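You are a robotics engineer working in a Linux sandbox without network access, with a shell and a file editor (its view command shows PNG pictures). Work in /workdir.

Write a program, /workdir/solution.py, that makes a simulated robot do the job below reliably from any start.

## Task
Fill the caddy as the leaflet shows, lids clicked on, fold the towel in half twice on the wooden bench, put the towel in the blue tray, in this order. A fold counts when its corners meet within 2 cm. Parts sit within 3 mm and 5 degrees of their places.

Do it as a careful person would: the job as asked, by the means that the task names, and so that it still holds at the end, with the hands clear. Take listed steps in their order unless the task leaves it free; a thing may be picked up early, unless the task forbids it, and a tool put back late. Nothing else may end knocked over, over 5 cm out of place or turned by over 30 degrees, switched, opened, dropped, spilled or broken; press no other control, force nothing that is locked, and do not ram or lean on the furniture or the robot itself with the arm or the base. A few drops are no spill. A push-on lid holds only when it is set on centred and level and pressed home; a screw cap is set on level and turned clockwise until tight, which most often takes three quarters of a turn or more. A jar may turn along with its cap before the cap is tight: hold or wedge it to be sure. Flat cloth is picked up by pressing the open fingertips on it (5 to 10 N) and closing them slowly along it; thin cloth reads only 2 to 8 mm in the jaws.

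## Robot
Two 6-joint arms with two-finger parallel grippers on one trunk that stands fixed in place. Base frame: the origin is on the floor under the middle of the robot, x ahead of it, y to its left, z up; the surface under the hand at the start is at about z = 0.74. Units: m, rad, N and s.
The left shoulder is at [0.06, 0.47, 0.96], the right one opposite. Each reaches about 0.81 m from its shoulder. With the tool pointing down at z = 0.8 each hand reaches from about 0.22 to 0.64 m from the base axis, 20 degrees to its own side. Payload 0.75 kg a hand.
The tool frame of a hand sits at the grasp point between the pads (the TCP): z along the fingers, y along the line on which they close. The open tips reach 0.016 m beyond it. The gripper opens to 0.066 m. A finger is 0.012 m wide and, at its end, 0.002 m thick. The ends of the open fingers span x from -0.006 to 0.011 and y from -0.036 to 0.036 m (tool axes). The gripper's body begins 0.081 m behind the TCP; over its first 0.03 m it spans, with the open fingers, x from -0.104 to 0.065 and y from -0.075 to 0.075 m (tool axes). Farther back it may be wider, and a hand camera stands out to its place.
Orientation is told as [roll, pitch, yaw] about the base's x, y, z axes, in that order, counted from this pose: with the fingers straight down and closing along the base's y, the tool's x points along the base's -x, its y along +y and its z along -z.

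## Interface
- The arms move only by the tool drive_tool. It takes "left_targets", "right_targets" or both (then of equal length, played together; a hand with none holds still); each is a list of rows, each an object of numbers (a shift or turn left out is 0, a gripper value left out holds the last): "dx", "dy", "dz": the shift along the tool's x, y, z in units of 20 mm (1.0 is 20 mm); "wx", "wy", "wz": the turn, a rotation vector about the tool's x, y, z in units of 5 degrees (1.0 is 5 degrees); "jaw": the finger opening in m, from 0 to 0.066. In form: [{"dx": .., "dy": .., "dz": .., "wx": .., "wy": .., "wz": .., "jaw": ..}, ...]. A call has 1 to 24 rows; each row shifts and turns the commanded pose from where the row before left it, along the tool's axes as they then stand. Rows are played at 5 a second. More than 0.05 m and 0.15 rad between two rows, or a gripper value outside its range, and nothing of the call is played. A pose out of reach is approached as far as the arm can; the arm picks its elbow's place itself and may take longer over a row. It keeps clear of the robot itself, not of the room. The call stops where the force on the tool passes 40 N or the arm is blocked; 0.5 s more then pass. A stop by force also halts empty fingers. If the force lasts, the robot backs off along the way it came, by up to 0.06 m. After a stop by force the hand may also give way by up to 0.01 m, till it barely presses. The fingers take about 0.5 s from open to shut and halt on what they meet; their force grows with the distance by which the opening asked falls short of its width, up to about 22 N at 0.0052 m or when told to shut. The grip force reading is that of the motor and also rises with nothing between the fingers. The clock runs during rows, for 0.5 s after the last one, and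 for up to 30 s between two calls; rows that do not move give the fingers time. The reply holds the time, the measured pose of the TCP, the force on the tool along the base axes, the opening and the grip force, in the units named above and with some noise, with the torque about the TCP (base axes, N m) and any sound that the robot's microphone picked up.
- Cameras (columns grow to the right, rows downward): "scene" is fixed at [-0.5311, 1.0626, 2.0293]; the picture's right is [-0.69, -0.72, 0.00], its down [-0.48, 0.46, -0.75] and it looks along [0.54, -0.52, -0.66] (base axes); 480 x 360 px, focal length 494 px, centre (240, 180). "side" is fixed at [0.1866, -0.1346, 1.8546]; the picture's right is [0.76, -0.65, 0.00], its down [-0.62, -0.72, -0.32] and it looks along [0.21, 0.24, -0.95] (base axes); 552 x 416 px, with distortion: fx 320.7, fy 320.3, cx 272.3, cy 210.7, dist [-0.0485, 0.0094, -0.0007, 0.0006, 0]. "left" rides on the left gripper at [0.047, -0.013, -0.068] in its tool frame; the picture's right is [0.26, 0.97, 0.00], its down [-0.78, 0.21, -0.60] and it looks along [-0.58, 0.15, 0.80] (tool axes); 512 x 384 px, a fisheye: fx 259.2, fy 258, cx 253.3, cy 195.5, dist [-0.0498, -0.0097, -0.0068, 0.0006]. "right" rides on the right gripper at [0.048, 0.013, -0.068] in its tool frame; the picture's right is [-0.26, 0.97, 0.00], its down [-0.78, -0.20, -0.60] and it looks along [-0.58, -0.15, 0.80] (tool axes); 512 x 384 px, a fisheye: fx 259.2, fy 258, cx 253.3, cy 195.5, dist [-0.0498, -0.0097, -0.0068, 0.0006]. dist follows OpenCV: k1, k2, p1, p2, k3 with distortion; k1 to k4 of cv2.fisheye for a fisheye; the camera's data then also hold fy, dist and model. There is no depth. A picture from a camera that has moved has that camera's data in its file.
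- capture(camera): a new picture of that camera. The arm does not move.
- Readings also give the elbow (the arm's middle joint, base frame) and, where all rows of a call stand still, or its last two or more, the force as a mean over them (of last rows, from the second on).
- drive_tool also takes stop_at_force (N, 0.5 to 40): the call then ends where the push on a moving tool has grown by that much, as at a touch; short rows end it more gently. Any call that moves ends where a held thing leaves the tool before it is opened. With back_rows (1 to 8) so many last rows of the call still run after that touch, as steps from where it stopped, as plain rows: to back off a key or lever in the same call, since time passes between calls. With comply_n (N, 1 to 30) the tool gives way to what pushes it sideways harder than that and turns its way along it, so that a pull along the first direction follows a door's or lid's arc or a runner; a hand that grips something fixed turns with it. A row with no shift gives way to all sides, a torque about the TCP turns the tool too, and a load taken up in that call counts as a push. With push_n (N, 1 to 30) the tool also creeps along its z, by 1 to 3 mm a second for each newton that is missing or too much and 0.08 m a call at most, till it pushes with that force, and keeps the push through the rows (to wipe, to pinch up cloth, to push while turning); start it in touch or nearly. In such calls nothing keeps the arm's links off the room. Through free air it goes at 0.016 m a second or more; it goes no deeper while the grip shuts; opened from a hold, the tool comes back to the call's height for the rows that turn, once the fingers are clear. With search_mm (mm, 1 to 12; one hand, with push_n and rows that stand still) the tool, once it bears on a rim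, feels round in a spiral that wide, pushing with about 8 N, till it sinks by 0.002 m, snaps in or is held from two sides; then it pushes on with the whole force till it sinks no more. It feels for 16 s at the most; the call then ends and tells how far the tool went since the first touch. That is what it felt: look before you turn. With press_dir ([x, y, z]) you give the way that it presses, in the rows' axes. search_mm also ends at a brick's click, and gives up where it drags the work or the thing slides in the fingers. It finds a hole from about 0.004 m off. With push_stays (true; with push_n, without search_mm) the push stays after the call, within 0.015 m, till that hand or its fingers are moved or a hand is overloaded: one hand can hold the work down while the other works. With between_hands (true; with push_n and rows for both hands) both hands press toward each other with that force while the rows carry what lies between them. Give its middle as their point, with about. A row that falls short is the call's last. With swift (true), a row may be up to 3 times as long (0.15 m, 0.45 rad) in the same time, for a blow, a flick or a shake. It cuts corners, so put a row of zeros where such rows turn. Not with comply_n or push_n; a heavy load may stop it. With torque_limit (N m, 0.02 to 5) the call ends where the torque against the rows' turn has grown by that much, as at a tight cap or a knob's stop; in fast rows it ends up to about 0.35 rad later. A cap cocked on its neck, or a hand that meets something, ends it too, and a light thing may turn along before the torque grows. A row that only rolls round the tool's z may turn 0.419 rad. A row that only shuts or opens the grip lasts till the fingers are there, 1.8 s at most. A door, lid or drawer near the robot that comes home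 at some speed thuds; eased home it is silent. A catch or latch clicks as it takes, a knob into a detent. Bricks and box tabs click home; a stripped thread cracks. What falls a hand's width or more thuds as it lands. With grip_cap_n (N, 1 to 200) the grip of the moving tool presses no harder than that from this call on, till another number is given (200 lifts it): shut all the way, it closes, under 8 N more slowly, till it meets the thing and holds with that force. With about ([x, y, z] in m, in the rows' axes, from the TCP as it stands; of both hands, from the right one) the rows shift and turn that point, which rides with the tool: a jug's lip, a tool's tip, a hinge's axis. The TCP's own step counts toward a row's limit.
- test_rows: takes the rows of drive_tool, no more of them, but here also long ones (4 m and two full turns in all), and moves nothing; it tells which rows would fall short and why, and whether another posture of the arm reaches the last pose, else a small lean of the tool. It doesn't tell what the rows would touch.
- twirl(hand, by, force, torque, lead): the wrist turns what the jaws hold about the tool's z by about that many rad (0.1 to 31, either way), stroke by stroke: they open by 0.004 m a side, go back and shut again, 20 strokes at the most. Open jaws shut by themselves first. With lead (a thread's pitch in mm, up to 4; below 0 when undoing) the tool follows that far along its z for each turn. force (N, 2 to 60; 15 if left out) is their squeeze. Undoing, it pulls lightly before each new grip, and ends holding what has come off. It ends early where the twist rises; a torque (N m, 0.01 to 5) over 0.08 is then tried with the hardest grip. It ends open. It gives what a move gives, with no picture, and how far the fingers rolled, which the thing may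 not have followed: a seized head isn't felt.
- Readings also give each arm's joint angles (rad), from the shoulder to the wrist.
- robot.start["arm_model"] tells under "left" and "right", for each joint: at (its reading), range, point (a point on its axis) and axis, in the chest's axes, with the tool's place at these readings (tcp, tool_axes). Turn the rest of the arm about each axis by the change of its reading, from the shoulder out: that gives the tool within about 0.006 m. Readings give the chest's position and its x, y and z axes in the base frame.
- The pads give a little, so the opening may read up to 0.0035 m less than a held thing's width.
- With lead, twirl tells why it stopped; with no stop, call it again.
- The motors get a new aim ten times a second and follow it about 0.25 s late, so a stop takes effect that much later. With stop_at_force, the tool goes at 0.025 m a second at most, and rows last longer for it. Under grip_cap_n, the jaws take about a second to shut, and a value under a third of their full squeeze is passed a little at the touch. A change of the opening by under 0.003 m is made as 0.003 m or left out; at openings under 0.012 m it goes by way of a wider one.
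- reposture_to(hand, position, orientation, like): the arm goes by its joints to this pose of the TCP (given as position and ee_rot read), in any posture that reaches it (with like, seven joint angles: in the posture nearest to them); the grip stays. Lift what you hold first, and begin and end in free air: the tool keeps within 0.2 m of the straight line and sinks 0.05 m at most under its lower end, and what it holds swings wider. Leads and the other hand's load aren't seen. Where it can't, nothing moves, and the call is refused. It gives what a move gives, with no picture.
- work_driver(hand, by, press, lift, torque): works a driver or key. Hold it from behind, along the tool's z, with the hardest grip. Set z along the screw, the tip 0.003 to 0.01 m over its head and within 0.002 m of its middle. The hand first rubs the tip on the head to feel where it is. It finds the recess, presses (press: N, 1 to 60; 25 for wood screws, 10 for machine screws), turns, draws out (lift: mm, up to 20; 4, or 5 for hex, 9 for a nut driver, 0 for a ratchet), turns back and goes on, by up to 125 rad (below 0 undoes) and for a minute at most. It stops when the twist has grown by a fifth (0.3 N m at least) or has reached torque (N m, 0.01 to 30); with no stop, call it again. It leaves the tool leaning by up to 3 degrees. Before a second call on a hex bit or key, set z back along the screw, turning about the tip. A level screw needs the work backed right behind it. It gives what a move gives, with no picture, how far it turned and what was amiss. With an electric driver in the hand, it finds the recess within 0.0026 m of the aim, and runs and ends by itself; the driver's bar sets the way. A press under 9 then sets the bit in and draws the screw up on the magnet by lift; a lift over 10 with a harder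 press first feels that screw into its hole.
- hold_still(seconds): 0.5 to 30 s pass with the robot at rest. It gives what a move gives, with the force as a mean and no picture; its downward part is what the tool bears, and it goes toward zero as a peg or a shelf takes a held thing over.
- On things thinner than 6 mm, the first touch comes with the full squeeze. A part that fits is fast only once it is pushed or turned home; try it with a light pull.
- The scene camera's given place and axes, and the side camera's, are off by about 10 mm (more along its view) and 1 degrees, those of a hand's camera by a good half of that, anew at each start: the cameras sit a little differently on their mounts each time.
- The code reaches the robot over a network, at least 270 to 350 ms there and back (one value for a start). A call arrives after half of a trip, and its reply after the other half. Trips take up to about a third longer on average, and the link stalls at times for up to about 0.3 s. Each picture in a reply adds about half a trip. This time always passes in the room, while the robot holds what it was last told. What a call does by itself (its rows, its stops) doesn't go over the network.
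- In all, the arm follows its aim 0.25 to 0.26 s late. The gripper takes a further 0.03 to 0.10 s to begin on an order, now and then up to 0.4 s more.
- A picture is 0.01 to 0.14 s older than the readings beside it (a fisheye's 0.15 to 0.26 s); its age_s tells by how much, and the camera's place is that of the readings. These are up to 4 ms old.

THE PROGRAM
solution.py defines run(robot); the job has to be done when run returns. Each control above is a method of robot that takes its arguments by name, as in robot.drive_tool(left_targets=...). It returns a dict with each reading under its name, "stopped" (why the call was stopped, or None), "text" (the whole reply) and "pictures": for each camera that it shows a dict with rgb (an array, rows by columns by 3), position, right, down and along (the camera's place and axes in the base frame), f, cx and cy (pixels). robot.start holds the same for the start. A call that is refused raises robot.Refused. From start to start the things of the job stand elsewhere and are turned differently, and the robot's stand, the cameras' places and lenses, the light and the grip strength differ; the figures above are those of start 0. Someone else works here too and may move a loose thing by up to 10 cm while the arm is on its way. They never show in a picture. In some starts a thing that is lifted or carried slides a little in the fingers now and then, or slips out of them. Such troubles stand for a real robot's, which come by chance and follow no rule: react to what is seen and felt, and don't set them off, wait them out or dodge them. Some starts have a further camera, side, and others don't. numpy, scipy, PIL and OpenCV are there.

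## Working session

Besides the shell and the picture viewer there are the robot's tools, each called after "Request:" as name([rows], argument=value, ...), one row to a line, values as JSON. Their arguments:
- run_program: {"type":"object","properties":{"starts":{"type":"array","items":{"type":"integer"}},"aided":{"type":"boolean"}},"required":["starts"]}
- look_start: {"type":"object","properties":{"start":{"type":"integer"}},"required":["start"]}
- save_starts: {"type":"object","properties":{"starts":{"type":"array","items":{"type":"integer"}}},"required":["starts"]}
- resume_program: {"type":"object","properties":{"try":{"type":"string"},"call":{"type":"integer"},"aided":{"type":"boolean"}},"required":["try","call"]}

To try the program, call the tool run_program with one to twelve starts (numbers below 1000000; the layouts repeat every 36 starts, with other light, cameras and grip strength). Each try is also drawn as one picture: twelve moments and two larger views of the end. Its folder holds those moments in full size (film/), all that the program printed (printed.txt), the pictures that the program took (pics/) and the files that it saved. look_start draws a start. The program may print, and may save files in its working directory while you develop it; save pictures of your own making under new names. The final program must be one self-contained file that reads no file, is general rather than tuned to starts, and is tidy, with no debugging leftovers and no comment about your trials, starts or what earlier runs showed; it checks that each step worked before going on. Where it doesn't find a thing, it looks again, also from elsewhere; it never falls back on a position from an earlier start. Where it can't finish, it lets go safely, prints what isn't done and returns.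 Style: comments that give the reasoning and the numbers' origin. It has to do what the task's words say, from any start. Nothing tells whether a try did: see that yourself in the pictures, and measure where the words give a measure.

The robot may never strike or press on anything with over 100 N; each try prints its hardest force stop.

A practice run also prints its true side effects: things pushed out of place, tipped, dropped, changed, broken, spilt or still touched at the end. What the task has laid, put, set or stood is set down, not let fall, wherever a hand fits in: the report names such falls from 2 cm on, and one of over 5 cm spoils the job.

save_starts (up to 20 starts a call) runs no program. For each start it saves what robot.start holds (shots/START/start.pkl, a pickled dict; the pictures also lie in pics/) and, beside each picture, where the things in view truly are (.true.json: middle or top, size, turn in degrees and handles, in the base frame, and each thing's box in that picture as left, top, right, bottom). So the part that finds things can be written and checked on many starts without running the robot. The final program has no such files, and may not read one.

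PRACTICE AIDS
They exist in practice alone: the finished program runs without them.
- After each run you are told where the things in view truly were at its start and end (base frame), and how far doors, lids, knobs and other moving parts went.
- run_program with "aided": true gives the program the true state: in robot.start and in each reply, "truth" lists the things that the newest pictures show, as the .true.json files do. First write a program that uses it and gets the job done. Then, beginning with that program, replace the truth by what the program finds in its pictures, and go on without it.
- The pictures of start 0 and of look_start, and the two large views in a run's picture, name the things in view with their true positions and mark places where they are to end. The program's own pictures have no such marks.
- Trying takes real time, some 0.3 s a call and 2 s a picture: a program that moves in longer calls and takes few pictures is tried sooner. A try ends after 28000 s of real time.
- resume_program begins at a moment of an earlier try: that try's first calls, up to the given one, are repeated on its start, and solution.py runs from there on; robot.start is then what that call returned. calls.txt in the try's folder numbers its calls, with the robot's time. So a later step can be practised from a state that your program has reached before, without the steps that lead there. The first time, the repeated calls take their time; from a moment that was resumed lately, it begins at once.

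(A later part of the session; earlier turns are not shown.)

```bash
cd /workdir; ls; ls src dev; wc -l src/*; cat src/a_base.py
```

```text
dev
pics
runs
shots
solution.py
src
start0
tab.py
view
dev:
__pycache__
aid.py
c1.py
c2.py
cache
cal_0.pkl
cal_108.pkl
cal_36.pkl
cal_72.pkl
cam.py
cams005.pkl
cams_start.pkl
cl.py
f1.py
f2.py
fake.py
fit0.py
g1.py
g2.py
g3.py
g4.py
h1.py
h2.py
k1.py
k2.py
k3.pkl
k3.py
k4.py
kin.py
lay.py
lib0.py
m1.py
o.sh
o0
o1
p1.py
paints.pkl
plot.py
pp.py
q1.py
q10.py
q11.py
q12.py
q13.py
q14.py
q15.py
q2.py
q3.py
q4.py
q5.py
q6.py
q7.py
q8.py
q9.py
rp.py
sheet.py
sol_parts.py
sol_towel.py
t1.py
t2.py
t3.py
t4.py
t5.py
v1.py
v2.py
v3.py
w1.py
w2.py
w3.py
w4.py
x.py

src:
a_base.py
b_calib.py
c_shapes.py
d_find.py
e_clothsee.py
f_cloth.py
g_towel.py
h_caddy.py
  493 src/a_base.py
  107 src/b_calib.py
  239 src/c_shapes.py
   73 src/d_find.py
  102 src/e_clothsee.py
  107 src/f_cloth.py
  176 src/g_towel.py
  414 src/h_caddy.py
 1711 total
import copy
import functools
import math

import cv2
import numpy as np
from scipy.optimize import least_squares
from scipy.spatial.transform import Rotation

DEG = math.pi / 180
UP = np.array([0.0, 0.0, 1.0])
BENCH_Z = 0.74
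OPEN = 0.066    # widest opening of the jaws
TIP = 0.016     # the fingertips reach this far beyond the TCP
TOOL_DOWN = np.diag([-1.0, 1.0, -1.0])
SIDE = {'left': 1, 'right': -1}


class Trouble(Exception):
    """A step cannot be finished; the text says why."""


# ---------------------------------------------------------------- geometry

def turn(vector):
    return cv2.Rodrigues(np.array(vector, float))[0]


def turns(vectors):
    return Rotation.from_rotvec(vectors).as_matrix()


def turn_of(matrix):
    return Rotation.from_matrix(matrix).as_rotvec()


def about_z(angle):
    return turn(UP * angle)


def along(angle):
    return np.array([math.cos(angle), math.sin(angle), 0.0])


def angle_of(vector):
    return math.atan2(vector[1], vector[0])


def wrap(angle, period=2 * math.pi):
    return (angle + period / 2) % period - period / 2


def unit(vector):
    return vector / (np.linalg.norm(vector, axis=-1, keepdims=True) + 1e-12)


def either(found, expected):
    return expected if found is None else found


def at_height(point, z):
    return np.array([point[0], point[1], z])


def tool_axes(yaw=0.0, lean=0.0, towards=None):
    """Fingers down and turned by yaw, then leaned so that they point towards that bearing."""
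    towards = yaw if towards is None else towards
    return turn(np.cross(along(towards), UP) * lean) @ about_z(yaw) @ TOOL_DOWN


def between(first, last, count, jaw):
    """So many rows (position, axes, jaw) that lead evenly from one pose to the other."""
    twist = turn_of(last[1] @ first[1].T)
    return [(first[0] + (last[0] - first[0]) * t, turn(twist * t) @ first[1], jaw)
            for t in np.arange(1, count + 1) / count]


class Camera:
    """A hand camera (OpenCV's fisheye model) at a place."""

    def __init__(self, lens, position, axes):
        self.lens, self.position, self.axes = lens, position, axes
        self.focal = np.array([lens['f'], lens['fy']])
        self.centre = np.array([lens['cx'], lens['cy']])

    def moved(self, shift=0.0, twist=(0.0, 0.0, 0.0)):
        return Camera(self.lens, self.position + shift, turn(twist) @ self.axes)

    def _stretch(self, angle):
        square, k = np.minimum(angle, 1.35) ** 2, self.lens['dist']   # the series fails past 1.35 rad
        return 1 + square * (k[0] + square * (k[1] + square * (k[2] + square * k[3])))

    def project(self, points):
        local = (points - self.position) @ self.axes
        radius = np.hypot(local[..., 0], local[..., 1]) + 1e-12
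        angle = np.arctan2(radius, local[..., 2])
        return local[..., :2] * (angle * self._stretch(angle) / radius)[..., None] * self.focal + self.centre

    def rays(self, pixels):
        flat = (np.asarray(pixels, float) - self.centre) / self.focal
        angle = radius = np.linalg.norm(flat, axis=-1, keepdims=True) + 1e-12
        for _ in range(10):
            angle = radius / self._stretch(angle)
        return np.concatenate([flat * np.sin(angle) / radius, np.cos(angle)], -1) @ self.axes.T

    def on_plane(self, pixels, z=BENCH_Z):
        rays = self.rays(pixels)
        return self.position + rays * (z - self.position[2]) / np.minimum(rays[..., 2:], -1e-3)


def sample(image, pixels, border=cv2.BORDER_REPLICATE):
    """The image's values at these pixel places (any array of them), interpolated."""
    flat = np.asarray(pixels, np.float32).reshape(-1, 2)
    count = len(flat)
    rows = np.resize(flat, (count // 1000 + 1, 1000, 2))    # remap takes under 32767 a side
    values = cv2.remap(image, rows, None, cv2.INTER_LINEAR, borderMode=border)
    return values.reshape(-1, *image.shape[2:])[:count].reshape(pixels.shape[:-1] + image.shape[2:])


def fill_hull(mask, pixels, value=1):
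    corners = np.round(np.clip(pixels, -3000, 3000) * 8).astype(np.int32).reshape(-1, 2)
    cv2.fillConvexPoly(mask, cv2.convexHull(corners), value, shift=3)


def grow(mask, pixels):
    """The mask widened by so many pixels, or narrowed if the number is negative."""
    disc = cv2.getStructuringElement(cv2.MORPH_ELLIPSE, (2 * abs(pixels) + 1,) * 2)
    return (cv2.dilate if pixels > 0 else cv2.erode)(mask.astype(np.uint8), disc) > 0


# ---------------------------------------------------------------- the gripper as its own camera sees it

def finger_edges():
    """Points and directions along the outline of the open fingers' ends, and each one's side."""
    corners = np.array([[[8.61, 1, 16], [14.67, 14.03, -14]],       # mm, tool axes, from the pad's face;
                        [[8.61, 0, 16], [-1.31, 0, 16]],            # measured in the hand cameras' pictures
                        [[-1.31, 0, 16], [-11.78, 2.75, -14]]]) / 1000 + [0, OPEN / 2, 0]
    steps = np.linspace(0.15, 0.85, 9)[:, None]
    points = np.vstack([a + (b - a) * steps for a, b in corners])
    ways = np.repeat(unit(corners[:, 1] - corners[:, 0]) * [[-1], [1], [1]], len(steps), 0)
    mirror = [1, -1, 1]
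    return np.vstack([points * mirror, points]), np.vstack([ways * mirror, ways]), np.repeat([-1, 1], len(points))


def find_mount(picture, side):
    """The camera's true place on the gripper (tool axes), from the black fingers' outline."""
    axes = np.array([[0.256 * side, 0.967, 0], [-0.776, 0.205 * side, -0.596], [-0.576, 0.153 * side, 0.803]]).T
    told = Camera(picture, np.array([0.0475, -0.0126 * side, -0.0685]), Rotation.from_matrix(axes).as_matrix())
    light = cv2.GaussianBlur(picture['rgb'].astype(np.float32), (0, 0), 0.7).max(-1)
    points, ways, sides = finger_edges()

    def outline(x):
        camera = told.moved(x[:3], x[3:])
        pixels = camera.project(points)
        tangent = unit(camera.project(points + ways * 1e-3) - pixels)
        return pixels, tangent[:, ::-1] * [-1, 1] * sides[:, None]

    # Mounts are off by 5 mm or so, which is many pixels at this range: search a grid first.
    grid = np.mgrid[-20:21:2, -20:21:2, -24:25:3].reshape(3, -1).T / 1000
    normals = outline(np.zeros(6))[1][::2]
    pixels = told.project(points[::2] - grid[:, None])
    soft = np.log(cv2.GaussianBlur(light, (0, 0), 1.5) + 15)
    contrast = sample(soft, pixels + 4 * normals) - sample(soft, pixels - 4 * normals)
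    x = np.r_[grid[np.argmax(contrast.sum(1))], 0, 0, 0]
    for span in (8, 4, 2):
        pixels, normals = outline(x)
        steps = np.arange(-span - 1.5, span + 1.51, 0.25)
        profile = sample(light, pixels[:, None] + normals[:, None] * steps[:, None])
        rise = (profile[:, 6:] - profile[:, :-6]) / (profile[:, :-6] + 60) ** 0.3
        found = pixels + normals * steps[3:-3][np.argmax(rise, 1), None]
        x = least_squares(lambda x: np.r_[((outline(x)[0] - found) * normals).sum(1), x[:3] * 43, x[3:] * 250],
                          x, loss='soft_l1', x_scale=1e-3).x
    return told.moved(x[:3], x[3:])


# Sections through a finger from its tip back: z, x from and to, y from and to (mm, from the pad's face).
FINGER = np.array([[16, -1.5, 8.7, 0, 1.5], [-14, -12, 14.8, 2, 14.2], [-42, -21, 25, 5, 29], [-70, -30, 27, 8, 40]])


def finger_sections(opening):
    """Corners of the sections of both fingers (finger, section, corner, xyz) in tool axes."""
    one = np.array([[[x, y + opening * 500, z] for x in (x0, x1) for y in (y0, y1)] for z, x0, x1, y0, y1 in FINGER])
    return np.array([one, one * [1, -1, 1]]) / 1000


def hidden_pixels(mount, opening, shape):
    """Where a hand camera sees its own fingers, or nothing as the lens's circle ends."""
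    mask = np.zeros(shape, np.uint8)
    for finger in finger_sections(opening):
        for a, b in zip(finger, finger[1:]):
            for t in (0, 0.25, 0.5, 0.75):
                fill_hull(mask, mount.project(np.vstack([a + (b - a) * t, a + (b - a) * (t + 0.25)])))
    rows, columns = np.indices(shape)
    return (mask > 0) | (np.hypot(columns - mount.centre[0], rows - mount.centre[1]) > 0.96 * mount.focal[0])


# ---------------------------------------------------------------- the arms

# Friction holds a joint until its command is this far ahead (measured by stepping to and fro).
PLAY = np.array([0.27, 0.40, 0.30, 0.08, 0.06, 0.22]) * DEG
STIFFNESS = np.array([250, 250, 227, 100, 70, 70])    # N m per rad, measured by pressing on the bench
LOWEST_ELBOW = np.array([0.302, 0.047])     # out and up from the shoulder at that joint's end (from the arm's model)
FOREARM = 0.30
SPARE_REACH = 0.018     # kept for droop and control


def camera_place(picture):
    axes = np.array([picture['right'], picture['down'], picture['along']]).T
    return np.array(picture['position']), Rotation.from_matrix(axes).as_matrix()


class Arm:
    """One arm: its kinematics, its last readings and what is known about their error."""

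    def __init__(self, name, start):
        self.name, self.side = name, SIDE[name]
        self.shoulder = np.array([0.06, 0.47 * self.side, 0.96])
        model = start['arm_model'][name]
        self.real = [i for i, axis in enumerate(model['axis']) if np.linalg.norm(axis) > 0.5]   # one is a dummy
        self.joint_axes, self.joint_points, self.zero, self.limits = (
            np.array(model[key], float)[self.real] for key in ('axis', 'point', 'at', 'range'))
        chest = np.array(start['chest position'])
        self.joint_points += chest
        self.tool = np.array(model['tcp']) + chest, Rotation.from_matrix(np.array(model['tool_axes']).T).as_matrix()
        self.hand_length = np.linalg.norm(np.cross(self.tool[0] - self.joint_points[4], self.joint_axes[4]))
        self.mount = find_mount(start['pictures'][name], self.side)
        self.wrist_error = np.zeros(3)
        self.wood = None
        self.read(start)
        position, axes = camera_place(start['pictures'][name])
        self.from_camera = axes.T @ (self.reading[0] - position), axes.T @ self.reading[1]
        self.jaw, self.droop = OPEN, np.zeros(6)
        self.halt()
        self.command = self.reading[0], TOOL_DOWN    # the hands start out told to point straight down

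    def read(self, reply):
        def value(key):
            return np.array(reply[f'{self.name}_{key}'], float)
        self.reading = value('position'), Rotation.from_euler('xyz', value('ee_rot')).as_matrix() @ TOOL_DOWN
        self.joints, self.force = value('joint angles')[self.real], value('contact_force')
        self.opening = float(value('opening'))

    def read_camera(self, picture):
        """A picture tells the newest pose; the arm creeps on for a moment after a move."""
        position, axes = camera_place(picture)
        self.reading = position + axes @ self.from_camera[0], axes @ self.from_camera[1]

    def forward(self, joints):
        """The tool's position, axes and Jacobian at these joint angles."""
        axes, shift, spins, pivots = np.eye(3), np.zeros(3), [], []
        for axis, point, angle in zip(self.joint_axes, self.joint_points, joints - self.zero):
            spins.append(axes @ axis)
            pivots.append(axes @ point + shift)
            step = turn(axis * angle)
            shift, axes = shift + axes @ (point - step @ point), axes @ step
        position = axes @ self.tool[0] + shift
        return position, axes @ self.tool[1], np.vstack([np.cross(spins, position - pivots).T, np.array(spins).T])

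    def inverse(self, position, axes, joints):
        """Joint angles near the given ones for this pose, and whether they reach it."""
        for _ in range(30):
            here, facing, jacobian = self.forward(joints)
            error = np.r_[position - here, turn_of(axes @ facing.T)]
            if np.abs(error).max() < 2e-5:
                return joints, True
            step = np.linalg.solve(jacobian.T @ jacobian + 1e-5 * np.eye(6), jacobian.T @ error)
            joints = joints + step / max(1.0, np.abs(step).max() / 0.4)
        return joints, False

    def wrist_axes(self, joints):
        return self.forward(joints)[2][3:, 3:].T

    def skew(self, joints):
        """The turn from the read to the true tool axes. It acts like offsets of the three wrist joints."""
        first, second, third = map(turn, self.wrist_axes(joints) * self.wrist_error[:, None])
        return first @ second @ third

    @property
    def position(self):
        return self.reading[0]

    @property
    def axes(self):
        return self.skew(self.joints) @ self.reading[1]

    @property
    def aimed(self):
        """The pose from which the next row leads on."""
        position, axes, _ = self.forward(self.aim)
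        return position, self.skew(self.aim) @ axes

    def solve(self, position, axes, joints):
        """The joint readings at which the tool truly has this pose, and whether the arm gets there."""
        for _ in range(2):
            joints, reached = self.inverse(position, self.skew(joints).T @ axes, joints)
        return joints, reached

    def spare_reach(self, position, axes):
        """How much farther out the wrist could go than it is in this true pose."""
        skew = about_z(angle_of(position - self.shoulder) - angle_of(self.position - self.shoulder))
        skew = skew @ self.skew(self.joints) @ skew.T
        wrist = position - skew.T @ axes[:, 2] * self.hand_length - self.shoulder
        wrist = np.array([math.hypot(*wrist[:2]), wrist[2]])
        if angle_of(wrist) > angle_of(LOWEST_ELBOW):
            return np.linalg.norm(LOWEST_ELBOW) + FOREARM - np.linalg.norm(wrist)
        return FOREARM - np.linalg.norm(wrist - LOWEST_ELBOW) if wrist[0] > LOWEST_ELBOW[0] else FOREARM

    def leaned(self, position, axes, way=None):
        """These axes, with the fingers leaned along that way (or outward) just enough to reach the position."""
        way = unit((position - self.shoulder) * [1, 1, 0]) if way is None else way
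        for lean in np.arange(0, 60 * DEG, DEG):
            leaning = turn(np.cross(way, UP) * lean) @ axes
            if self.spare_reach(position, leaning) >= SPARE_REACH:
                break
        return leaning

    def row(self, position, axes, jaw, push=0.0):
        """The drive_tool row to this true pose, pressing down with so many newtons.

        The command leads each joint by its friction, its droop and what it gives under the push.
        """
        joints, _ = self.solve(position, axes, self.aim)
        self.lead = np.clip(self.lead + 20 * (joints - self.aim), -PLAY, PLAY)
        jacobian = self.forward(joints)[2]
        extra = jacobian @ (self.lead + self.droop - push * jacobian[2] / STIFFNESS)
        shift = self.command[1].T @ (position + extra[:3] - self.command[0])
        twist = turn_of(self.command[1].T @ turn(extra[3:]) @ self.skew(joints).T @ axes)
        # A row may step 0.05 m and 0.15 rad; what is left over goes into the next one.
        shift, twist = (step / max(1.0, np.linalg.norm(step) / most) for step, most in ((shift, 0.049), (twist, 0.147)))
        self.command = self.command[0] + self.command[1] @ shift, self.command[1] @ turn(twist)
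        self.aim, self.goal, self.jaw = joints, (position, axes), jaw
        values = (*(shift / 0.02), *(twist / (5 * DEG)), jaw)
        return dict(zip(('dx', 'dy', 'dz', 'wx', 'wy', 'wz', 'jaw'), map(float, values)))

    def learn_droop(self):
        """In free air, whatever the joints miss their aim by is droop."""
        joints, _ = self.inverse(*self.reading, self.joints)
        self.droop = np.clip(self.droop + self.aim - joints, -3 * DEG, 3 * DEG)
        self.aim = joints

    def halt(self):
        """After a stop the robot takes the measured pose as its command."""
        self.command, self.goal, self.lead = self.reading, (self.position, self.axes), np.zeros(6)
        self.aim, _ = self.inverse(*self.reading, self.joints)

    def path(self, *poses, step=0.035, jaw=None, rest=1):
        """Rows (position, axes, jaw) straight on through these poses; axes of None stay as they are."""
        position, axes = self.goal
        rows = []
        for target, facing in poses:
            twist = np.zeros(3) if facing is None else turn_of(facing @ axes.T)
            count = max(1, math.ceil(np.linalg.norm(target - position) / step), math.ceil(np.linalg.norm(twist) / 0.11))
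            rows += between((position, axes), (target, turn(twist) @ axes), count, self.jaw if jaw is None else jaw)
            position, axes, _ = rows[-1]
        return rows + rows[-1:] * rest


# ---------------------------------------------------------------- pictures

def wood_colour(colours):
    """The yellowest of the common colours on the bench: the towel, tray and leaflet are all bluer than wood."""
    blues = np.arange(-1.2, 0.4, 0.01)
    shares = np.array([np.mean(np.abs(colours[:, 1] - blue) < 0.05) for blue in blues])
    first = np.argmax(shares > min(0.12, 0.9 * shares.max()))
    blue = blues[first + np.argmax(shares[first:first + 15])]
    return np.median(colours[np.abs(colours[:, 1] - blue) < 0.08], 0)


class View:
    """A hand camera's picture with the arm's state at that moment.

    Its tint holds log(R/G), log(B/G) and the mean log brightness, all relative to the bench's wood,
    so that they don't depend on the light or on the camera's colour cast.
    """

    def __init__(self, arm, picture):
        self.arm, self.joints, self.reading, self.opening = arm, arm.joints, arm.reading, arm.opening
        self.rgb = picture['rgb']
        self.hidden = hidden_pixels(arm.mount, arm.opening, self.rgb.shape[:2])
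        self.place(arm.axes)
        logs = np.log(cv2.GaussianBlur(self.rgb.astype(np.float32), (0, 0), 0.8) + 8)
        colours = np.dstack([logs[..., 0] - logs[..., 1], logs[..., 2] - logs[..., 1], logs.mean(-1)])
        if arm.wood is None:
            bench = self.camera.project(np.mgrid[0.3:0.8:0.005, -0.58:0.6:0.005, BENCH_Z:1].reshape(3, -1).T)
            shown = sample((~self.hidden).astype(np.float32), bench, cv2.BORDER_CONSTANT) > 0.99
            arm.wood = wood_colour(sample(colours, bench[shown]))
        self.wood = arm.wood
        for width in (1.3, 1.0, 0.7):
            near = colours[(np.abs(colours - self.wood) < np.array([0.09, 0.15, 0.45]) * width).all(-1) & ~self.hidden]
            if len(near) > 3000:
                self.wood = np.median(near, 0)
        self.tint = (colours - self.wood).astype(np.float32)

    def place(self, axes):
        self.axes = axes
        mount = self.arm.mount
        self.camera = Camera(mount.lens, self.reading[0] + axes @ mount.position, axes @ mount.axes)

    def clear(self):
        """1 where an edge can be measured: away from the fingers and the picture's rim."""
        return np.pad(~grow(self.hidden, 3)[3:-3, 3:-3], 3).astype(np.float32)

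    def smooth(self):
        return cv2.GaussianBlur(self.rgb.astype(np.float32), (0, 0), 0.7)

    def contrast(self):
        """The colour gradient's products xx, xy and yy, scaled so that faint edges count nearly as much as hard ones."""
        soft = cv2.GaussianBlur(self.smooth, (0, 0), 1.0)
        down, right = np.gradient(soft, axis=(0, 1))
        tensor = np.dstack([(a * b).sum(-1) for a, b in ((right, right), (right, down), (down, down))])
        return tensor * self.clear[..., None] / (np.sqrt(tensor[..., :1] + tensor[..., 2:]) + 3) ** 1.3

    def paints(self):
        """For each paint, 1 where it shows and -1 where it doesn't. The limits hold 98 in 100 of its pixels."""
        red, blue, light = np.moveaxis(self.tint, -1, 0)
        warm = (red > 0.14) & (red < 0.55)
        rules = {'red': red > 0.55,
                 'blue': (red < -0.12) & (blue > 0.58),
                 'yellow': (np.abs(red) < 0.14) & (blue < -0.65) & (light > -1.2),
                 'orange': warm & (blue < -0.8) & (light > blue - 0.05),
                 'brown': warm & (blue < -0.25) & (light < np.minimum(blue - 0.05, -0.8)),
                 'white': (red > -0.36) & (red < -0.03) & (blue > 0.12) & (blue < 0.55) & (light > -0.9),
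                 'caddy': (red + 0.27 * blue > 0.07) & (red < 0.4) & (np.abs(blue) < 0.5) & (light < 0.05),
                 'hollow': light < cv2.GaussianBlur(light, (0, 0), 14) - 0.1,
                 'wood': self.is_wood()}
        return {paint: np.where(rule, 1.0, -1.0) for paint, rule in rules.items()}

    def is_wood(self):
        red, blue, light = np.moveaxis(self.tint, -1, 0)
        return (np.abs(red) < 0.085) & (np.abs(blue) < 0.17) & (np.abs(light) < 0.6) & ~self.hidden

    def at(self, points, image):
        """What this image of the view holds where these points show; 0 where they cannot be seen."""
        image = np.where(self.hidden if image.ndim == 2 else self.hidden[..., None], 0, image).astype(np.float32)
        return sample(image, self.camera.project(points), cv2.BORDER_CONSTANT)


# ---------------------------------------------------------------- the robot

class Rig:
    """The robot's controls, in true poses."""

    def __init__(self, robot):
        self.robot = robot
        self.left, self.right = self.arms = [Arm(name, robot.start) for name in SIDE]
        self.text = ''

    def call(self, control, **arguments):
        reply = getattr(self.robot, control)(**arguments)
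        for arm in self.arms:
            arm.read(reply)
        self.text += reply['text']
        return reply

    def play(self, paths, free=True, **options):
        """Plays the arms' paths together. False if the robot stopped short."""
        self.text = ''
        length = max(map(len, paths.values()))
        for first in range(0, length, 24):
            rows = {f'{arm.name}_targets': [arm.row(*path[min(i, len(path) - 1)])
                                            for i in range(first, min(first + 24, length))]
                    for arm, path in paths.items()}
            if self.call('drive_tool', **rows, **options)['stopped'] or 'out of reach' in self.text:
                for arm in paths:
                    arm.halt()
                return False
        if free:
            for arm in paths:
                arm.learn_droop()
        return True

    def move(self, arm, *poses, step=0.035, jaw=None, rest=1, **options):
        return self.play({arm: arm.path(*poses, step=step, jaw=jaw, rest=rest)}, **options)

    def grip(self, arms, openings):
        """Works the fingers through these openings while the arms stay as they are. False if cut short."""
        self.text = ''
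        rows = [{'jaw': float(jaw)} for jaw in openings]
        stopped = self.call('drive_tool', **{f'{arm.name}_targets': rows for arm in arms})['stopped']
        for arm in arms:
            arm.jaw = rows[-1]['jaw']
            if stopped:
                arm.halt()
        return not stopped

    def look(self, arm):
        picture = self.robot.capture(camera=arm.name)['pictures'][arm.name]
        arm.read_camera(picture)
        return View(arm, picture)
```

```bash
cd /workdir; cat src/h_caddy.py
```

```text
# ---------------------------------------------------------------- what goes where

class Item:
    """A step of the leaflet: the part, the hole that it goes to, and how it is held and set."""

    def __init__(self, name, outline, colour, hole, grip, rise=0.0, entry=Caddy.TOP - Caddy.FLOOR):
        self.part = Part(name, outline, colour)
        self.place = Caddy.HOLES[hole] + UP * rise    # its foot when home, in the caddy's axes
        self.grip = grip        # the pads hold it this far over its foot
        self.entry = entry      # it starts to enter the hole, or to go over the neck, this far from home
        self.is_lid = rise > 0
        self.home = False


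def leaflet_steps():
    """As the leaflet shows them, with the label in front: bottles at the back, shakers, then red and blue lids."""
    return ([Item('syrup bottle', BOTTLE, 'orange', 0, 0.062), Item('oil bottle', BOTTLE, 'yellow', 1, 0.062),
             Item('sugar shaker', SHAKER, 'white', 2, 0.040), Item('cocoa shaker', SHAKER, 'brown', 3, 0.040)]
            + [Item('bottle lid', BOTTLE_LID, 'red', hole, 0.020, 0.0893, 0.0112) for hole in (0, 1)]
            + [Item('shaker lid', SHAKER_LID, 'blue', hole, 0.0115, 0.0561, 0.008) for hole in (2, 3)])


# The left hand's lookouts over the parts: place, yaw and lean. All are above the leaflet's ridge.
PART_LOOKOUTS = [((0.54, 0.46, 1.04), 0, 20), ((0.46, 0.50, 1.03), 0, 0), ((0.28, 0.46, 1.03), 0, 0)]
MORE_LOOKOUTS = [((0.40, 0.32, 1.03), 40, 0), ((0.56, 0.34, 1.04), 30, 15), ((0.55, 0.58, 1.04), -30, 15),
                 ((0.38, 0.60, 1.03), -30, 0)]
PARTS_AREA = np.array([0.54, 0.42, BENCH_Z]), (0.36, 0.30)     # the bench's left half: middle and half sizes


def look_out(rig, lookouts):
    views = []
    for place, yaw, lean in lookouts:
        rig.move(rig.left, (np.array(place), tool_axes(yaw * DEG, lean * DEG)), rest=2)
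        rig.robot.tag='parts'  #D
        views.append(rig.look(rig.left))
    return views


class Kit:
    """Where the caddy, the leaflet and the parts stand."""

    def __init__(self):
        self.items = leaflet_steps()
        self.caddy = self.leaflet = None
        self.loose = {}     # item -> its part where it stands on the bench

    def contents(self, caddy=None):
        caddy = either(caddy, self.caddy)
        return [item.part.at(caddy.world(item.place), caddy.axes) for item in self.items if item.home]

    def things(self, but=None):
        return ([self.caddy, *self.contents(), *filter(None, [self.leaflet])]
                + [part for item, part in self.loose.items() if item is not but])

    def find_all(self, views, wanted):
        """Looks for the caddy and the wanted items in these views. True if all of them are there."""
        middle, slack = PARTS_AREA
        guess = Caddy(middle - [0.1, 0, 0], np.eye(3) if self.caddy is None else self.caddy.axes)
        caddy = find_block(views, guess, [], (0.26, 0.24), 42 * DEG, self.contents if self.caddy else None)
        if caddy is None:
            return False
        self.caddy, self.loose = caddy, {}
        # White is the least telling paint, so the sugar comes after all that has a white label.
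        for item in sorted(wanted, key=lambda item: (item.is_lid, item.part.colour == 'white')):
            part = find_part(views, item.part, self.things(), middle, slack)
            if part:
                self.loose[item] = part
        return len(self.loose) == len(wanted)

    def look_over(self, rig, views=(), wanted=None):
        wanted = either(wanted, [item for item in self.items if not item.home])
        views = [*views, *look_out(rig, PART_LOOKOUTS)]
        if not self.find_all(views, wanted):
            views += look_out(rig, MORE_LOOKOUTS)
            self.find_all(views, wanted)
        if self.caddy is None:
            raise Trouble('the caddy is nowhere to be seen')
        return views


def label_share(view, caddy, others):
    """How much of the caddy's front is white where the label belongs; None if the view doesn't show that."""
    points = caddy.world([[-caddy.HALF, y, z] for y in np.linspace(-0.04, 0.04, 15) for z in (0.012, 0.017, 0.022)])
    eye = view.camera.position
    pixels = view.camera.project(points)
    shown = (sample(view.clear, pixels, cv2.BORDER_CONSTANT) > 0.99) & unblocked(points, eye, others, 0.003)
    if caddy.local(eye)[0] > -caddy.HALF or np.linalg.norm(pixels[21] - pixels[23]) < 2.0 or shown.mean() < 0.4:
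        return None
    # The sides lie in shadow, so it is told by its want of colour and not by its brightness.
    red, blue, _ = sample(view.tint, pixels[shown]).T
    label_share.debug = np.median(red), np.median(blue), np.linalg.norm(pixels[21] - pixels[23])  #D
    return np.mean(red < 0.06)


def find_front(rig, kit, views):
    """Turns the caddy's axes so that the label is in front. Looks at each side that hasn't been seen."""
    def share(view, quarter):
        caddy = kit.caddy.at(kit.caddy.foot, about_z(quarter * 90 * DEG) @ kit.caddy.axes)
        others = list(kit.loose.values())
        found, agrees = fit(view, caddy, others, (0.004, 0.004, 0.002), (0.01, 0.01, 0.02))
        value = label_share(view, found, others) if agrees > 0.55 else None
        if value is not None: print('label',quarter,round(value,2),np.round(label_share.debug,2))  #D
        return value

    for quarter in (0, 2, 1, 3):
        bearing = angle_of(kit.caddy.axes[:, 0]) + quarter * 90 * DEG
        side = kit.caddy.foot - along(bearing) * Caddy.HALF
        for aslant in (0, 45, -45, 60, -60):
            yaw = bearing + aslant * DEG
            pose = grip_pose(at_height(side - along(yaw) * (0.05 + abs(aslant) / 900), 0.93), yaw, 10 * DEG)
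            if reaches(rig.left, *pose) and room(pose, OPEN, kit.things()) > 0.02:
                travel(rig, kit, pose)
                rig.robot.tag='label'  #D
                value = share(rig.look(rig.left), quarter)
                if value is not None:
                    break
        else:
            continue
        if value > 0.4:
            kit.caddy = kit.caddy.at(kit.caddy.foot, about_z(bearing))
            return
    raise Trouble("the caddy's label is nowhere to be seen")


# ---------------------------------------------------------------- room for the hand

GRIP_POINT = np.array([0.003, 0, 0.008])    # the middle of the pads, in tool axes
# Boxes round the gripper's body (tool axes, mm): its rail, the bracket across it, the camera, the motor and wrist.
BODY = np.array([[[-35, -75, -111], [35, 75, -81]], [[-104, -30, -140], [65, 30, -81]],
                 [[35, -28, -95], [65, 3, -60]], [[-45, -45, -240], [45, 45, -111]]]) / 1000


def grip_pose(point, yaw, lean):
    axes = tool_axes(yaw, lean)
    return point - axes @ GRIP_POINT, axes


def hand_gap(points, opening):
    """How far these points (tool axes) are from the hand."""
    body = np.maximum(np.maximum(BODY[:, 0] - points[:, None], points[:, None] - BODY[:, 1]), 0)
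    x, y, z = points[:, 0], np.abs(points[:, 1]) - opening / 2, points[:, 2]
    levels, *bounds = FINGER[::-1].T / 1000
    x0, x1, y0, y1 = (np.interp(z, levels, bound) for bound in bounds)
    finger = np.maximum([np.maximum(x0 - x, x - x1), np.maximum(y0 - y, y - y1), z - TIP], 0)
    return np.minimum(np.linalg.norm(body, axis=2).min(1), np.linalg.norm(finger, axis=0))


def room(pose, opening, things, rise=0.0):
    """The least gap between the hand and the things, in this pose and on the way up from it."""
    points = np.vstack([thing.world(thing.hull()) for thing in things]) - pose[0]
    points = points[np.hypot(points[:, 0], points[:, 1]) < 0.22]
    points = np.vstack([points - UP * z for z in np.arange(0, rise + 1e-6, 0.012)])
    return hand_gap(points @ pose[1], opening).min(initial=1.0)


def reaches(arm, position, axes):
    """Whether the arm gets to this pose with its elbow up, its wrist well bent and no joint near its end."""
    if arm.spare_reach(position, axes) < SPARE_REACH:
        return False
    wrist = position - axes[:, 2] * arm.hand_length - arm.shoulder
    bearing = angle_of(wrist)
    joints, reached = arm.solve(position, axes, np.array([-bearing, 0.4, 1.4, 0, 1.2, wrap(yaw_of(axes) - bearing)]))
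    return (reached and math.hypot(*wrist[:2]) > 0.13 and joints[4] > 0.2 and abs(joints[3]) < 1.1
            and (arm.limits[2:, 0] + 0.12 < joints[2:]).all() and (joints[2:] < arm.limits[2:, 1] - 0.12).all())


def yaw_of(axes):
    return angle_of(axes[:, 1]) - 90 * DEG


def travel(rig, kit, pose, below=TIP, jaw=None, **options):
    """Takes the left hand up, across and down to the pose. What it holds hangs so far below the TCP."""
    arm = rig.left
    (start, first), (end, last) = arm.goal, pose
    # The wrist cannot roll past the way that points back at the shoulder, so it turns the other way round.
    bearings = [angle_of(position - arm.shoulder) for position in (start, end)]
    yaws = [bearing + wrap(yaw_of(axes) - bearing) for bearing, axes in zip(bearings, (first, last))]
    tilts = [turn_of(about_z(-yaw) @ axes @ TOOL_DOWN) for yaw, axes in zip(yaws, (first, last))]
    way = []
    for t in np.linspace(0, 1, 9):
        axes = about_z(yaws[0] + (yaws[1] - yaws[0]) * t) @ turn(tilts[0] + (tilts[1] - tilts[0]) * t) @ TOOL_DOWN
        way.append((start + (end - start) * t, axes))
    things = kit.things()
    points = np.vstack([thing.world(thing.hull()) for thing in things])
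    under = np.any([np.linalg.norm((points - position)[:, :2], axis=1) < 0.06 for position, _ in way], 0)
    level = min(max(start[2], end[2], points[under, 2].max(initial=BENCH_Z) + below + 0.015), 1.06)
    while level < 1.05 and min(room((at_height(position, level), axes), OPEN, things) for position, axes in way) < 0.015:
        level += 0.015
    poses = []
    for position, axes in way:
        position = at_height(position, level)
        while arm.spare_reach(position, axes) < SPARE_REACH / 2:    # higher up the arm reaches less far
            position = position - unit((position - arm.shoulder) * [1, 1, 0]) * 0.005
        poses.append((position, axes))
    rig.move(arm, *poses, pose, step=0.03, jaw=jaw, rest=2, **options)


# ---------------------------------------------------------------- filling the caddy

def in_hand(solid, position, axes):
    return solid.at((solid.foot - position) @ axes, axes.T @ solid.axes)


def carried(held, position, axes):
    return held.at(position + axes @ held.foot, axes @ held.axes)


def pick_opening(item):
    return 2 * item.part.radius + 0.018


def release_opening(item):
    return 2 * item.part.radius + 0.007


def best_yaw(arm, point, lean, usual, opening, things, rise):
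    """The yaw at which the hand has the most room at this point, or the nearest to the usual one with room enough."""
    best = -1.0, None
    for aside in sorted(range(-170, 181, 10), key=abs):
        pose = grip_pose(point, usual + aside * DEG, lean)
        merit = min(room(pose, opening, things, rise), 0.010) - abs(aside) * 2e-5
        if merit > best[0] and reaches(arm, *pose) and reaches(arm, pose[0] + UP * rise, pose[1]):
            best = merit, usual + aside * DEG
        if best[0] >= 0.010 - abs(aside) * 2e-5:
            break
    return best


def set_yaw(arm, kit, item, lean):
    """The camera is best on the caddy's front side, where the shakers are low."""
    point = kit.caddy.world(item.place) + UP * item.grip
    others = [thing for thing in kit.things(item) if np.linalg.norm((thing.foot - point)[:2]) > 0.01]
    return best_yaw(arm, point, lean, angle_of(kit.caddy.axes[:, 0]), release_opening(item), others, 0.06)


def plan_grip(arm, kit, item):
    """Yaw and lean for picking the item up. It must be set down with the same lean, so both places count."""
    part, best = kit.loose[item], (0.0, None)
    for lean in np.array([15, 20, 25, 10, 30, 35, 40, 45, 50, 5, 0]) * DEG:
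        merit, yaw = best_yaw(arm, part.foot + UP * item.grip, lean, angle_of(part.foot - arm.shoulder),
                              pick_opening(item), kit.things(item), part.height - item.grip + 0.025)
        if merit > best[0]:
            merit = min(merit, set_yaw(arm, kit, item, lean)[0] + 0.003) - abs(lean - 15 * DEG) * 0.003
            best = max(best, (merit, (yaw, lean)), key=lambda pair: pair[0])
        if best[0] > 0.008:
            break
    print('plan',item.part.name,part.foot,round(best[0]*1000,1),best[1] and np.degrees(best[1]).round())  #D
    if best[1] is None:
        raise Trouble(f'the hand has no room to take the {part.name}')
    return best[1]


def home_in(rig, pose, point, tolerance):
    """Moves towards the pose until this point of the tool (tool axes) is so near its place, sideways.

    The big joints stick for 2 to 4 mm. The wrist hardly does, so the last bit is made by tilting it, a degree at most.
    """
    arm = rig.left
    for _ in range(7):
        miss = arm.position + arm.axes @ point - pose[0] - pose[1] @ point
        print('    miss',(miss*1000).round(1))  #D
        if np.linalg.norm(miss[:2]) < tolerance and abs(miss[2]) < 0.002:
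            return
        position, axes = arm.aimed
        wrist = position - arm.reading[1][:, 2] * arm.hand_length
        lever = position + axes @ point - wrist
        tilt = turn(np.cross(lever, UP * (miss[:2] @ lever[:2]) / lever[2] - miss * [1, 1, 0]) / (lever @ lever))
        if abs(miss[2]) < 0.002 and np.linalg.norm(np.cross(UP, tilt @ arm.axes @ pose[1][2])) < DEG:
            rig.play({arm: [(wrist + tilt @ (position - wrist), tilt @ axes, arm.jaw)] * 3}, free=False)
        else:
            rig.move(arm, pose, step=0.012, rest=2)


def pick_up(rig, kit, item):
    """Takes the item. Returns it in the tool's axes and the lean, or None if it isn't where it was seen."""
    arm, part = rig.left, kit.loose[item]
    yaw, lean = plan_grip(arm, kit, item)
    others = kit.things(item)
    above = grip_pose(part.foot + UP * (part.height + 0.025), yaw, lean)
    travel(rig, kit, above, jaw=pick_opening(item))
    rig.robot.tag='above'  #D
    view = rig.look(arm)
    part = find_part([view], part, others, part.foot, 0.016)
    if part is None:
        return None
    part, _ = fit(view, part, others, (0.002, 0.002, 0.003), (0.012, 0.012, 1e-4))
    tell(rig,'above',part,_)  #D
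    for look in range(3):
        home_in(rig, grip_pose(part.foot + UP * item.grip, yaw, lean), GRIP_POINT, 0.001)
        rig.robot.tag='at'  #D
        view = rig.look(arm)
        part, agrees = fit(view, part, others, (0.002, 0.002, 0.0015), (0.012, 0.012, 1e-4))
        tell(rig,'at',part,agrees)  #D
        if agrees < 0.5:
            rig.move(arm, above, step=0.02)
            return None
        held = in_hand(part, arm.position, arm.axes)
        miss = held.world(UP * item.grip) - GRIP_POINT
        print('   grip miss',(miss*1000).round(1))  #D
        if np.linalg.norm(miss * [1, 0.4, 0.7]) < 0.0013:
            break
    rig.grip([arm], [2 * part.radius + 0.004, 0, 0, 0])
    print('   jaw',arm.opening)  #D
    if not holds(arm, item):
        rig.grip([arm], [pick_opening(item)] * 3)
        rig.move(arm, above, step=0.02)
        return None
    del kit.loose[item]
    return held.at(held.foot - [0, miss[1], 0]), lean


def holds(arm, item):
    return -0.004 < arm.opening - 2 * item.part.radius < 0.002     # the pads give a little


def holding_over(held, foot, yaw, lean):
    """The pose near this yaw and lean in which the held part stands upright on that foot."""
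    axes = tool_axes(yaw, lean)
    axes = turn(np.cross(axes @ held.axes[:, 2], UP)) @ axes
    return foot - axes @ held.foot, axes


def sight(rig, kit, item, held):
    """One picture shows the held part and its place, so the camera's own error drops out. Returns both, or None."""
    arm = rig.left
    view = rig.look(arm)
    part = carried(held, arm.position, arm.axes)
    part, agrees = fit(view, part, [], (0.002, 0.0005, 0.003), (0.012, 0.04, 1e-4), arm.axes,
                       arm.position + arm.axes @ GRIP_POINT)
    tell(rig,'held',part,agrees)  #D
    if agrees < 0.5:
        return None
    others = [part, *kit.loose.values()]
    caddy, agrees = fit(view, kit.caddy, others + kit.contents(), (0.004, 0.004, 0.002), (0.012, 0.012, 0.025))
    tell(rig,'caddy',caddy,agrees)  #D
    if agrees < 0.55:
        return None
    kit.caddy = caddy.at(caddy.foot, about_z(angle_of(caddy.axes[:, 0])))
    place = caddy.world(item.place)
    if item.is_lid:     # what it goes on has a millimetre of play in its hole
        contents = sorted(kit.contents(caddy), key=lambda thing: np.linalg.norm((thing.foot - place)[:2]))
        vessel, agrees = fit(view, contents[0], [caddy, *contents[1:], *others], (0.001, 0.001, 0.001),
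                             (0.008, 0.008, 1e-4), pivot=place)
        tell(rig,'vessel',vessel,agrees)  #D
        print('    vessel vs hole',((vessel.world(UP * (item.place[2] - Caddy.FLOOR))-place)*1000).round(1))  #D
        if agrees > 0.5:
            place = vessel.world(UP * (item.place[2] - Caddy.FLOOR))
    print('   off',((part.foot-place)*1000).round(1),'place',place,'held',((held.foot-in_hand(part, arm.position, arm.axes).foot)*1000).round(1))  #D
    return in_hand(part, arm.position, arm.axes), place


def set_in(rig, kit, item, held, lean):
    arm = rig.left
    yaw = set_yaw(arm, kit, item, lean)[1]
    place = kit.caddy.world(item.place)
    top = max(item.entry, 0.029 * (item.part.colour == 'red'))
    print('set yaw',np.degrees(yaw))  #D
    travel(rig, kit, holding_over(held, place + UP * (top + 0.028), yaw, lean), -(arm.axes @ held.foot)[2])
    rig.robot.tag='over'  #D
    for look in range(4):
        seen = sight(rig, kit, item, held)
        if seen is None:
            raise Trouble('lost sight')
        held, place = seen
        off = (carried(held, arm.position, arm.axes).foot - place)[:2]
        if look and np.linalg.norm(off) < 0.0007:
            break
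        home_in(rig, holding_over(held, place + UP * (item.entry + 0.005), yaw, lean), held.foot, 0.0004)

    position, axes = arm.goal = arm.aimed
    position = position - UP * (carried(held, arm.position, arm.axes).foot - place)[2]

    def lower(height, push=0.0):
        pose = position + UP * height, axes
        rig.play({arm: arm.path(pose, step=0.004, rest=0) + [(*pose, 0.0, push)] * 2}, free=False)
        foot = carried(held, arm.position, arm.axes).foot - place
        print('   lower',height,push,(foot*1000).round(1),arm.force,arm.opening)  #D
        return foot[2]

    lower(item.entry - 0.004)
    if item.is_lid:
        for push in (4, 10, 16, 24, 32):
            lower(0.0, push)
            if 'snap' in rig.text: break
    else:
        lower(0.0, 2.0)
    rig.robot.tag='in'; rig.look(arm); tell(rig,'in',carried(held, arm.position, arm.axes),0)  #D
    lower(0.0)
    rig.grip([arm], [release_opening(item)] * 3)
    item.home = True
    rig.move(arm, (arm.goal[0] + UP * (item.part.height - item.grip + 0.025), None), step=0.015)
    rig.robot.tag='after'; rig.look(arm); tell(rig,'after',item.part.at(place),0)  #D


def fill_caddy(rig):
    kit = Kit()
    views = survey(rig)
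    kit.leaflet = find_block(views, Leaflet(rig.bench + [0.2, 0.02, 0]), [], (0.15, 0.2), 21 * DEG)
    views = kit.look_over(rig, views[::2])
    for t in kit.things(): tell(rig,'found',t,0,rig.robot.start.get('truth'))  #D
    find_front(rig, kit, views)
    for item in kit.items:
        for _ in range(4):
            taken = pick_up(rig, kit, item) if item in kit.loose else None
            if taken:
                break
            rig.move(rig.left, (at_height(rig.left.goal[0], 0.95), None))
            kit.look_over(rig)
        else:
            raise Trouble(f'the {item.part.name} cannot be picked up')
        set_in(rig, kit, item, *taken)
    return kit
```

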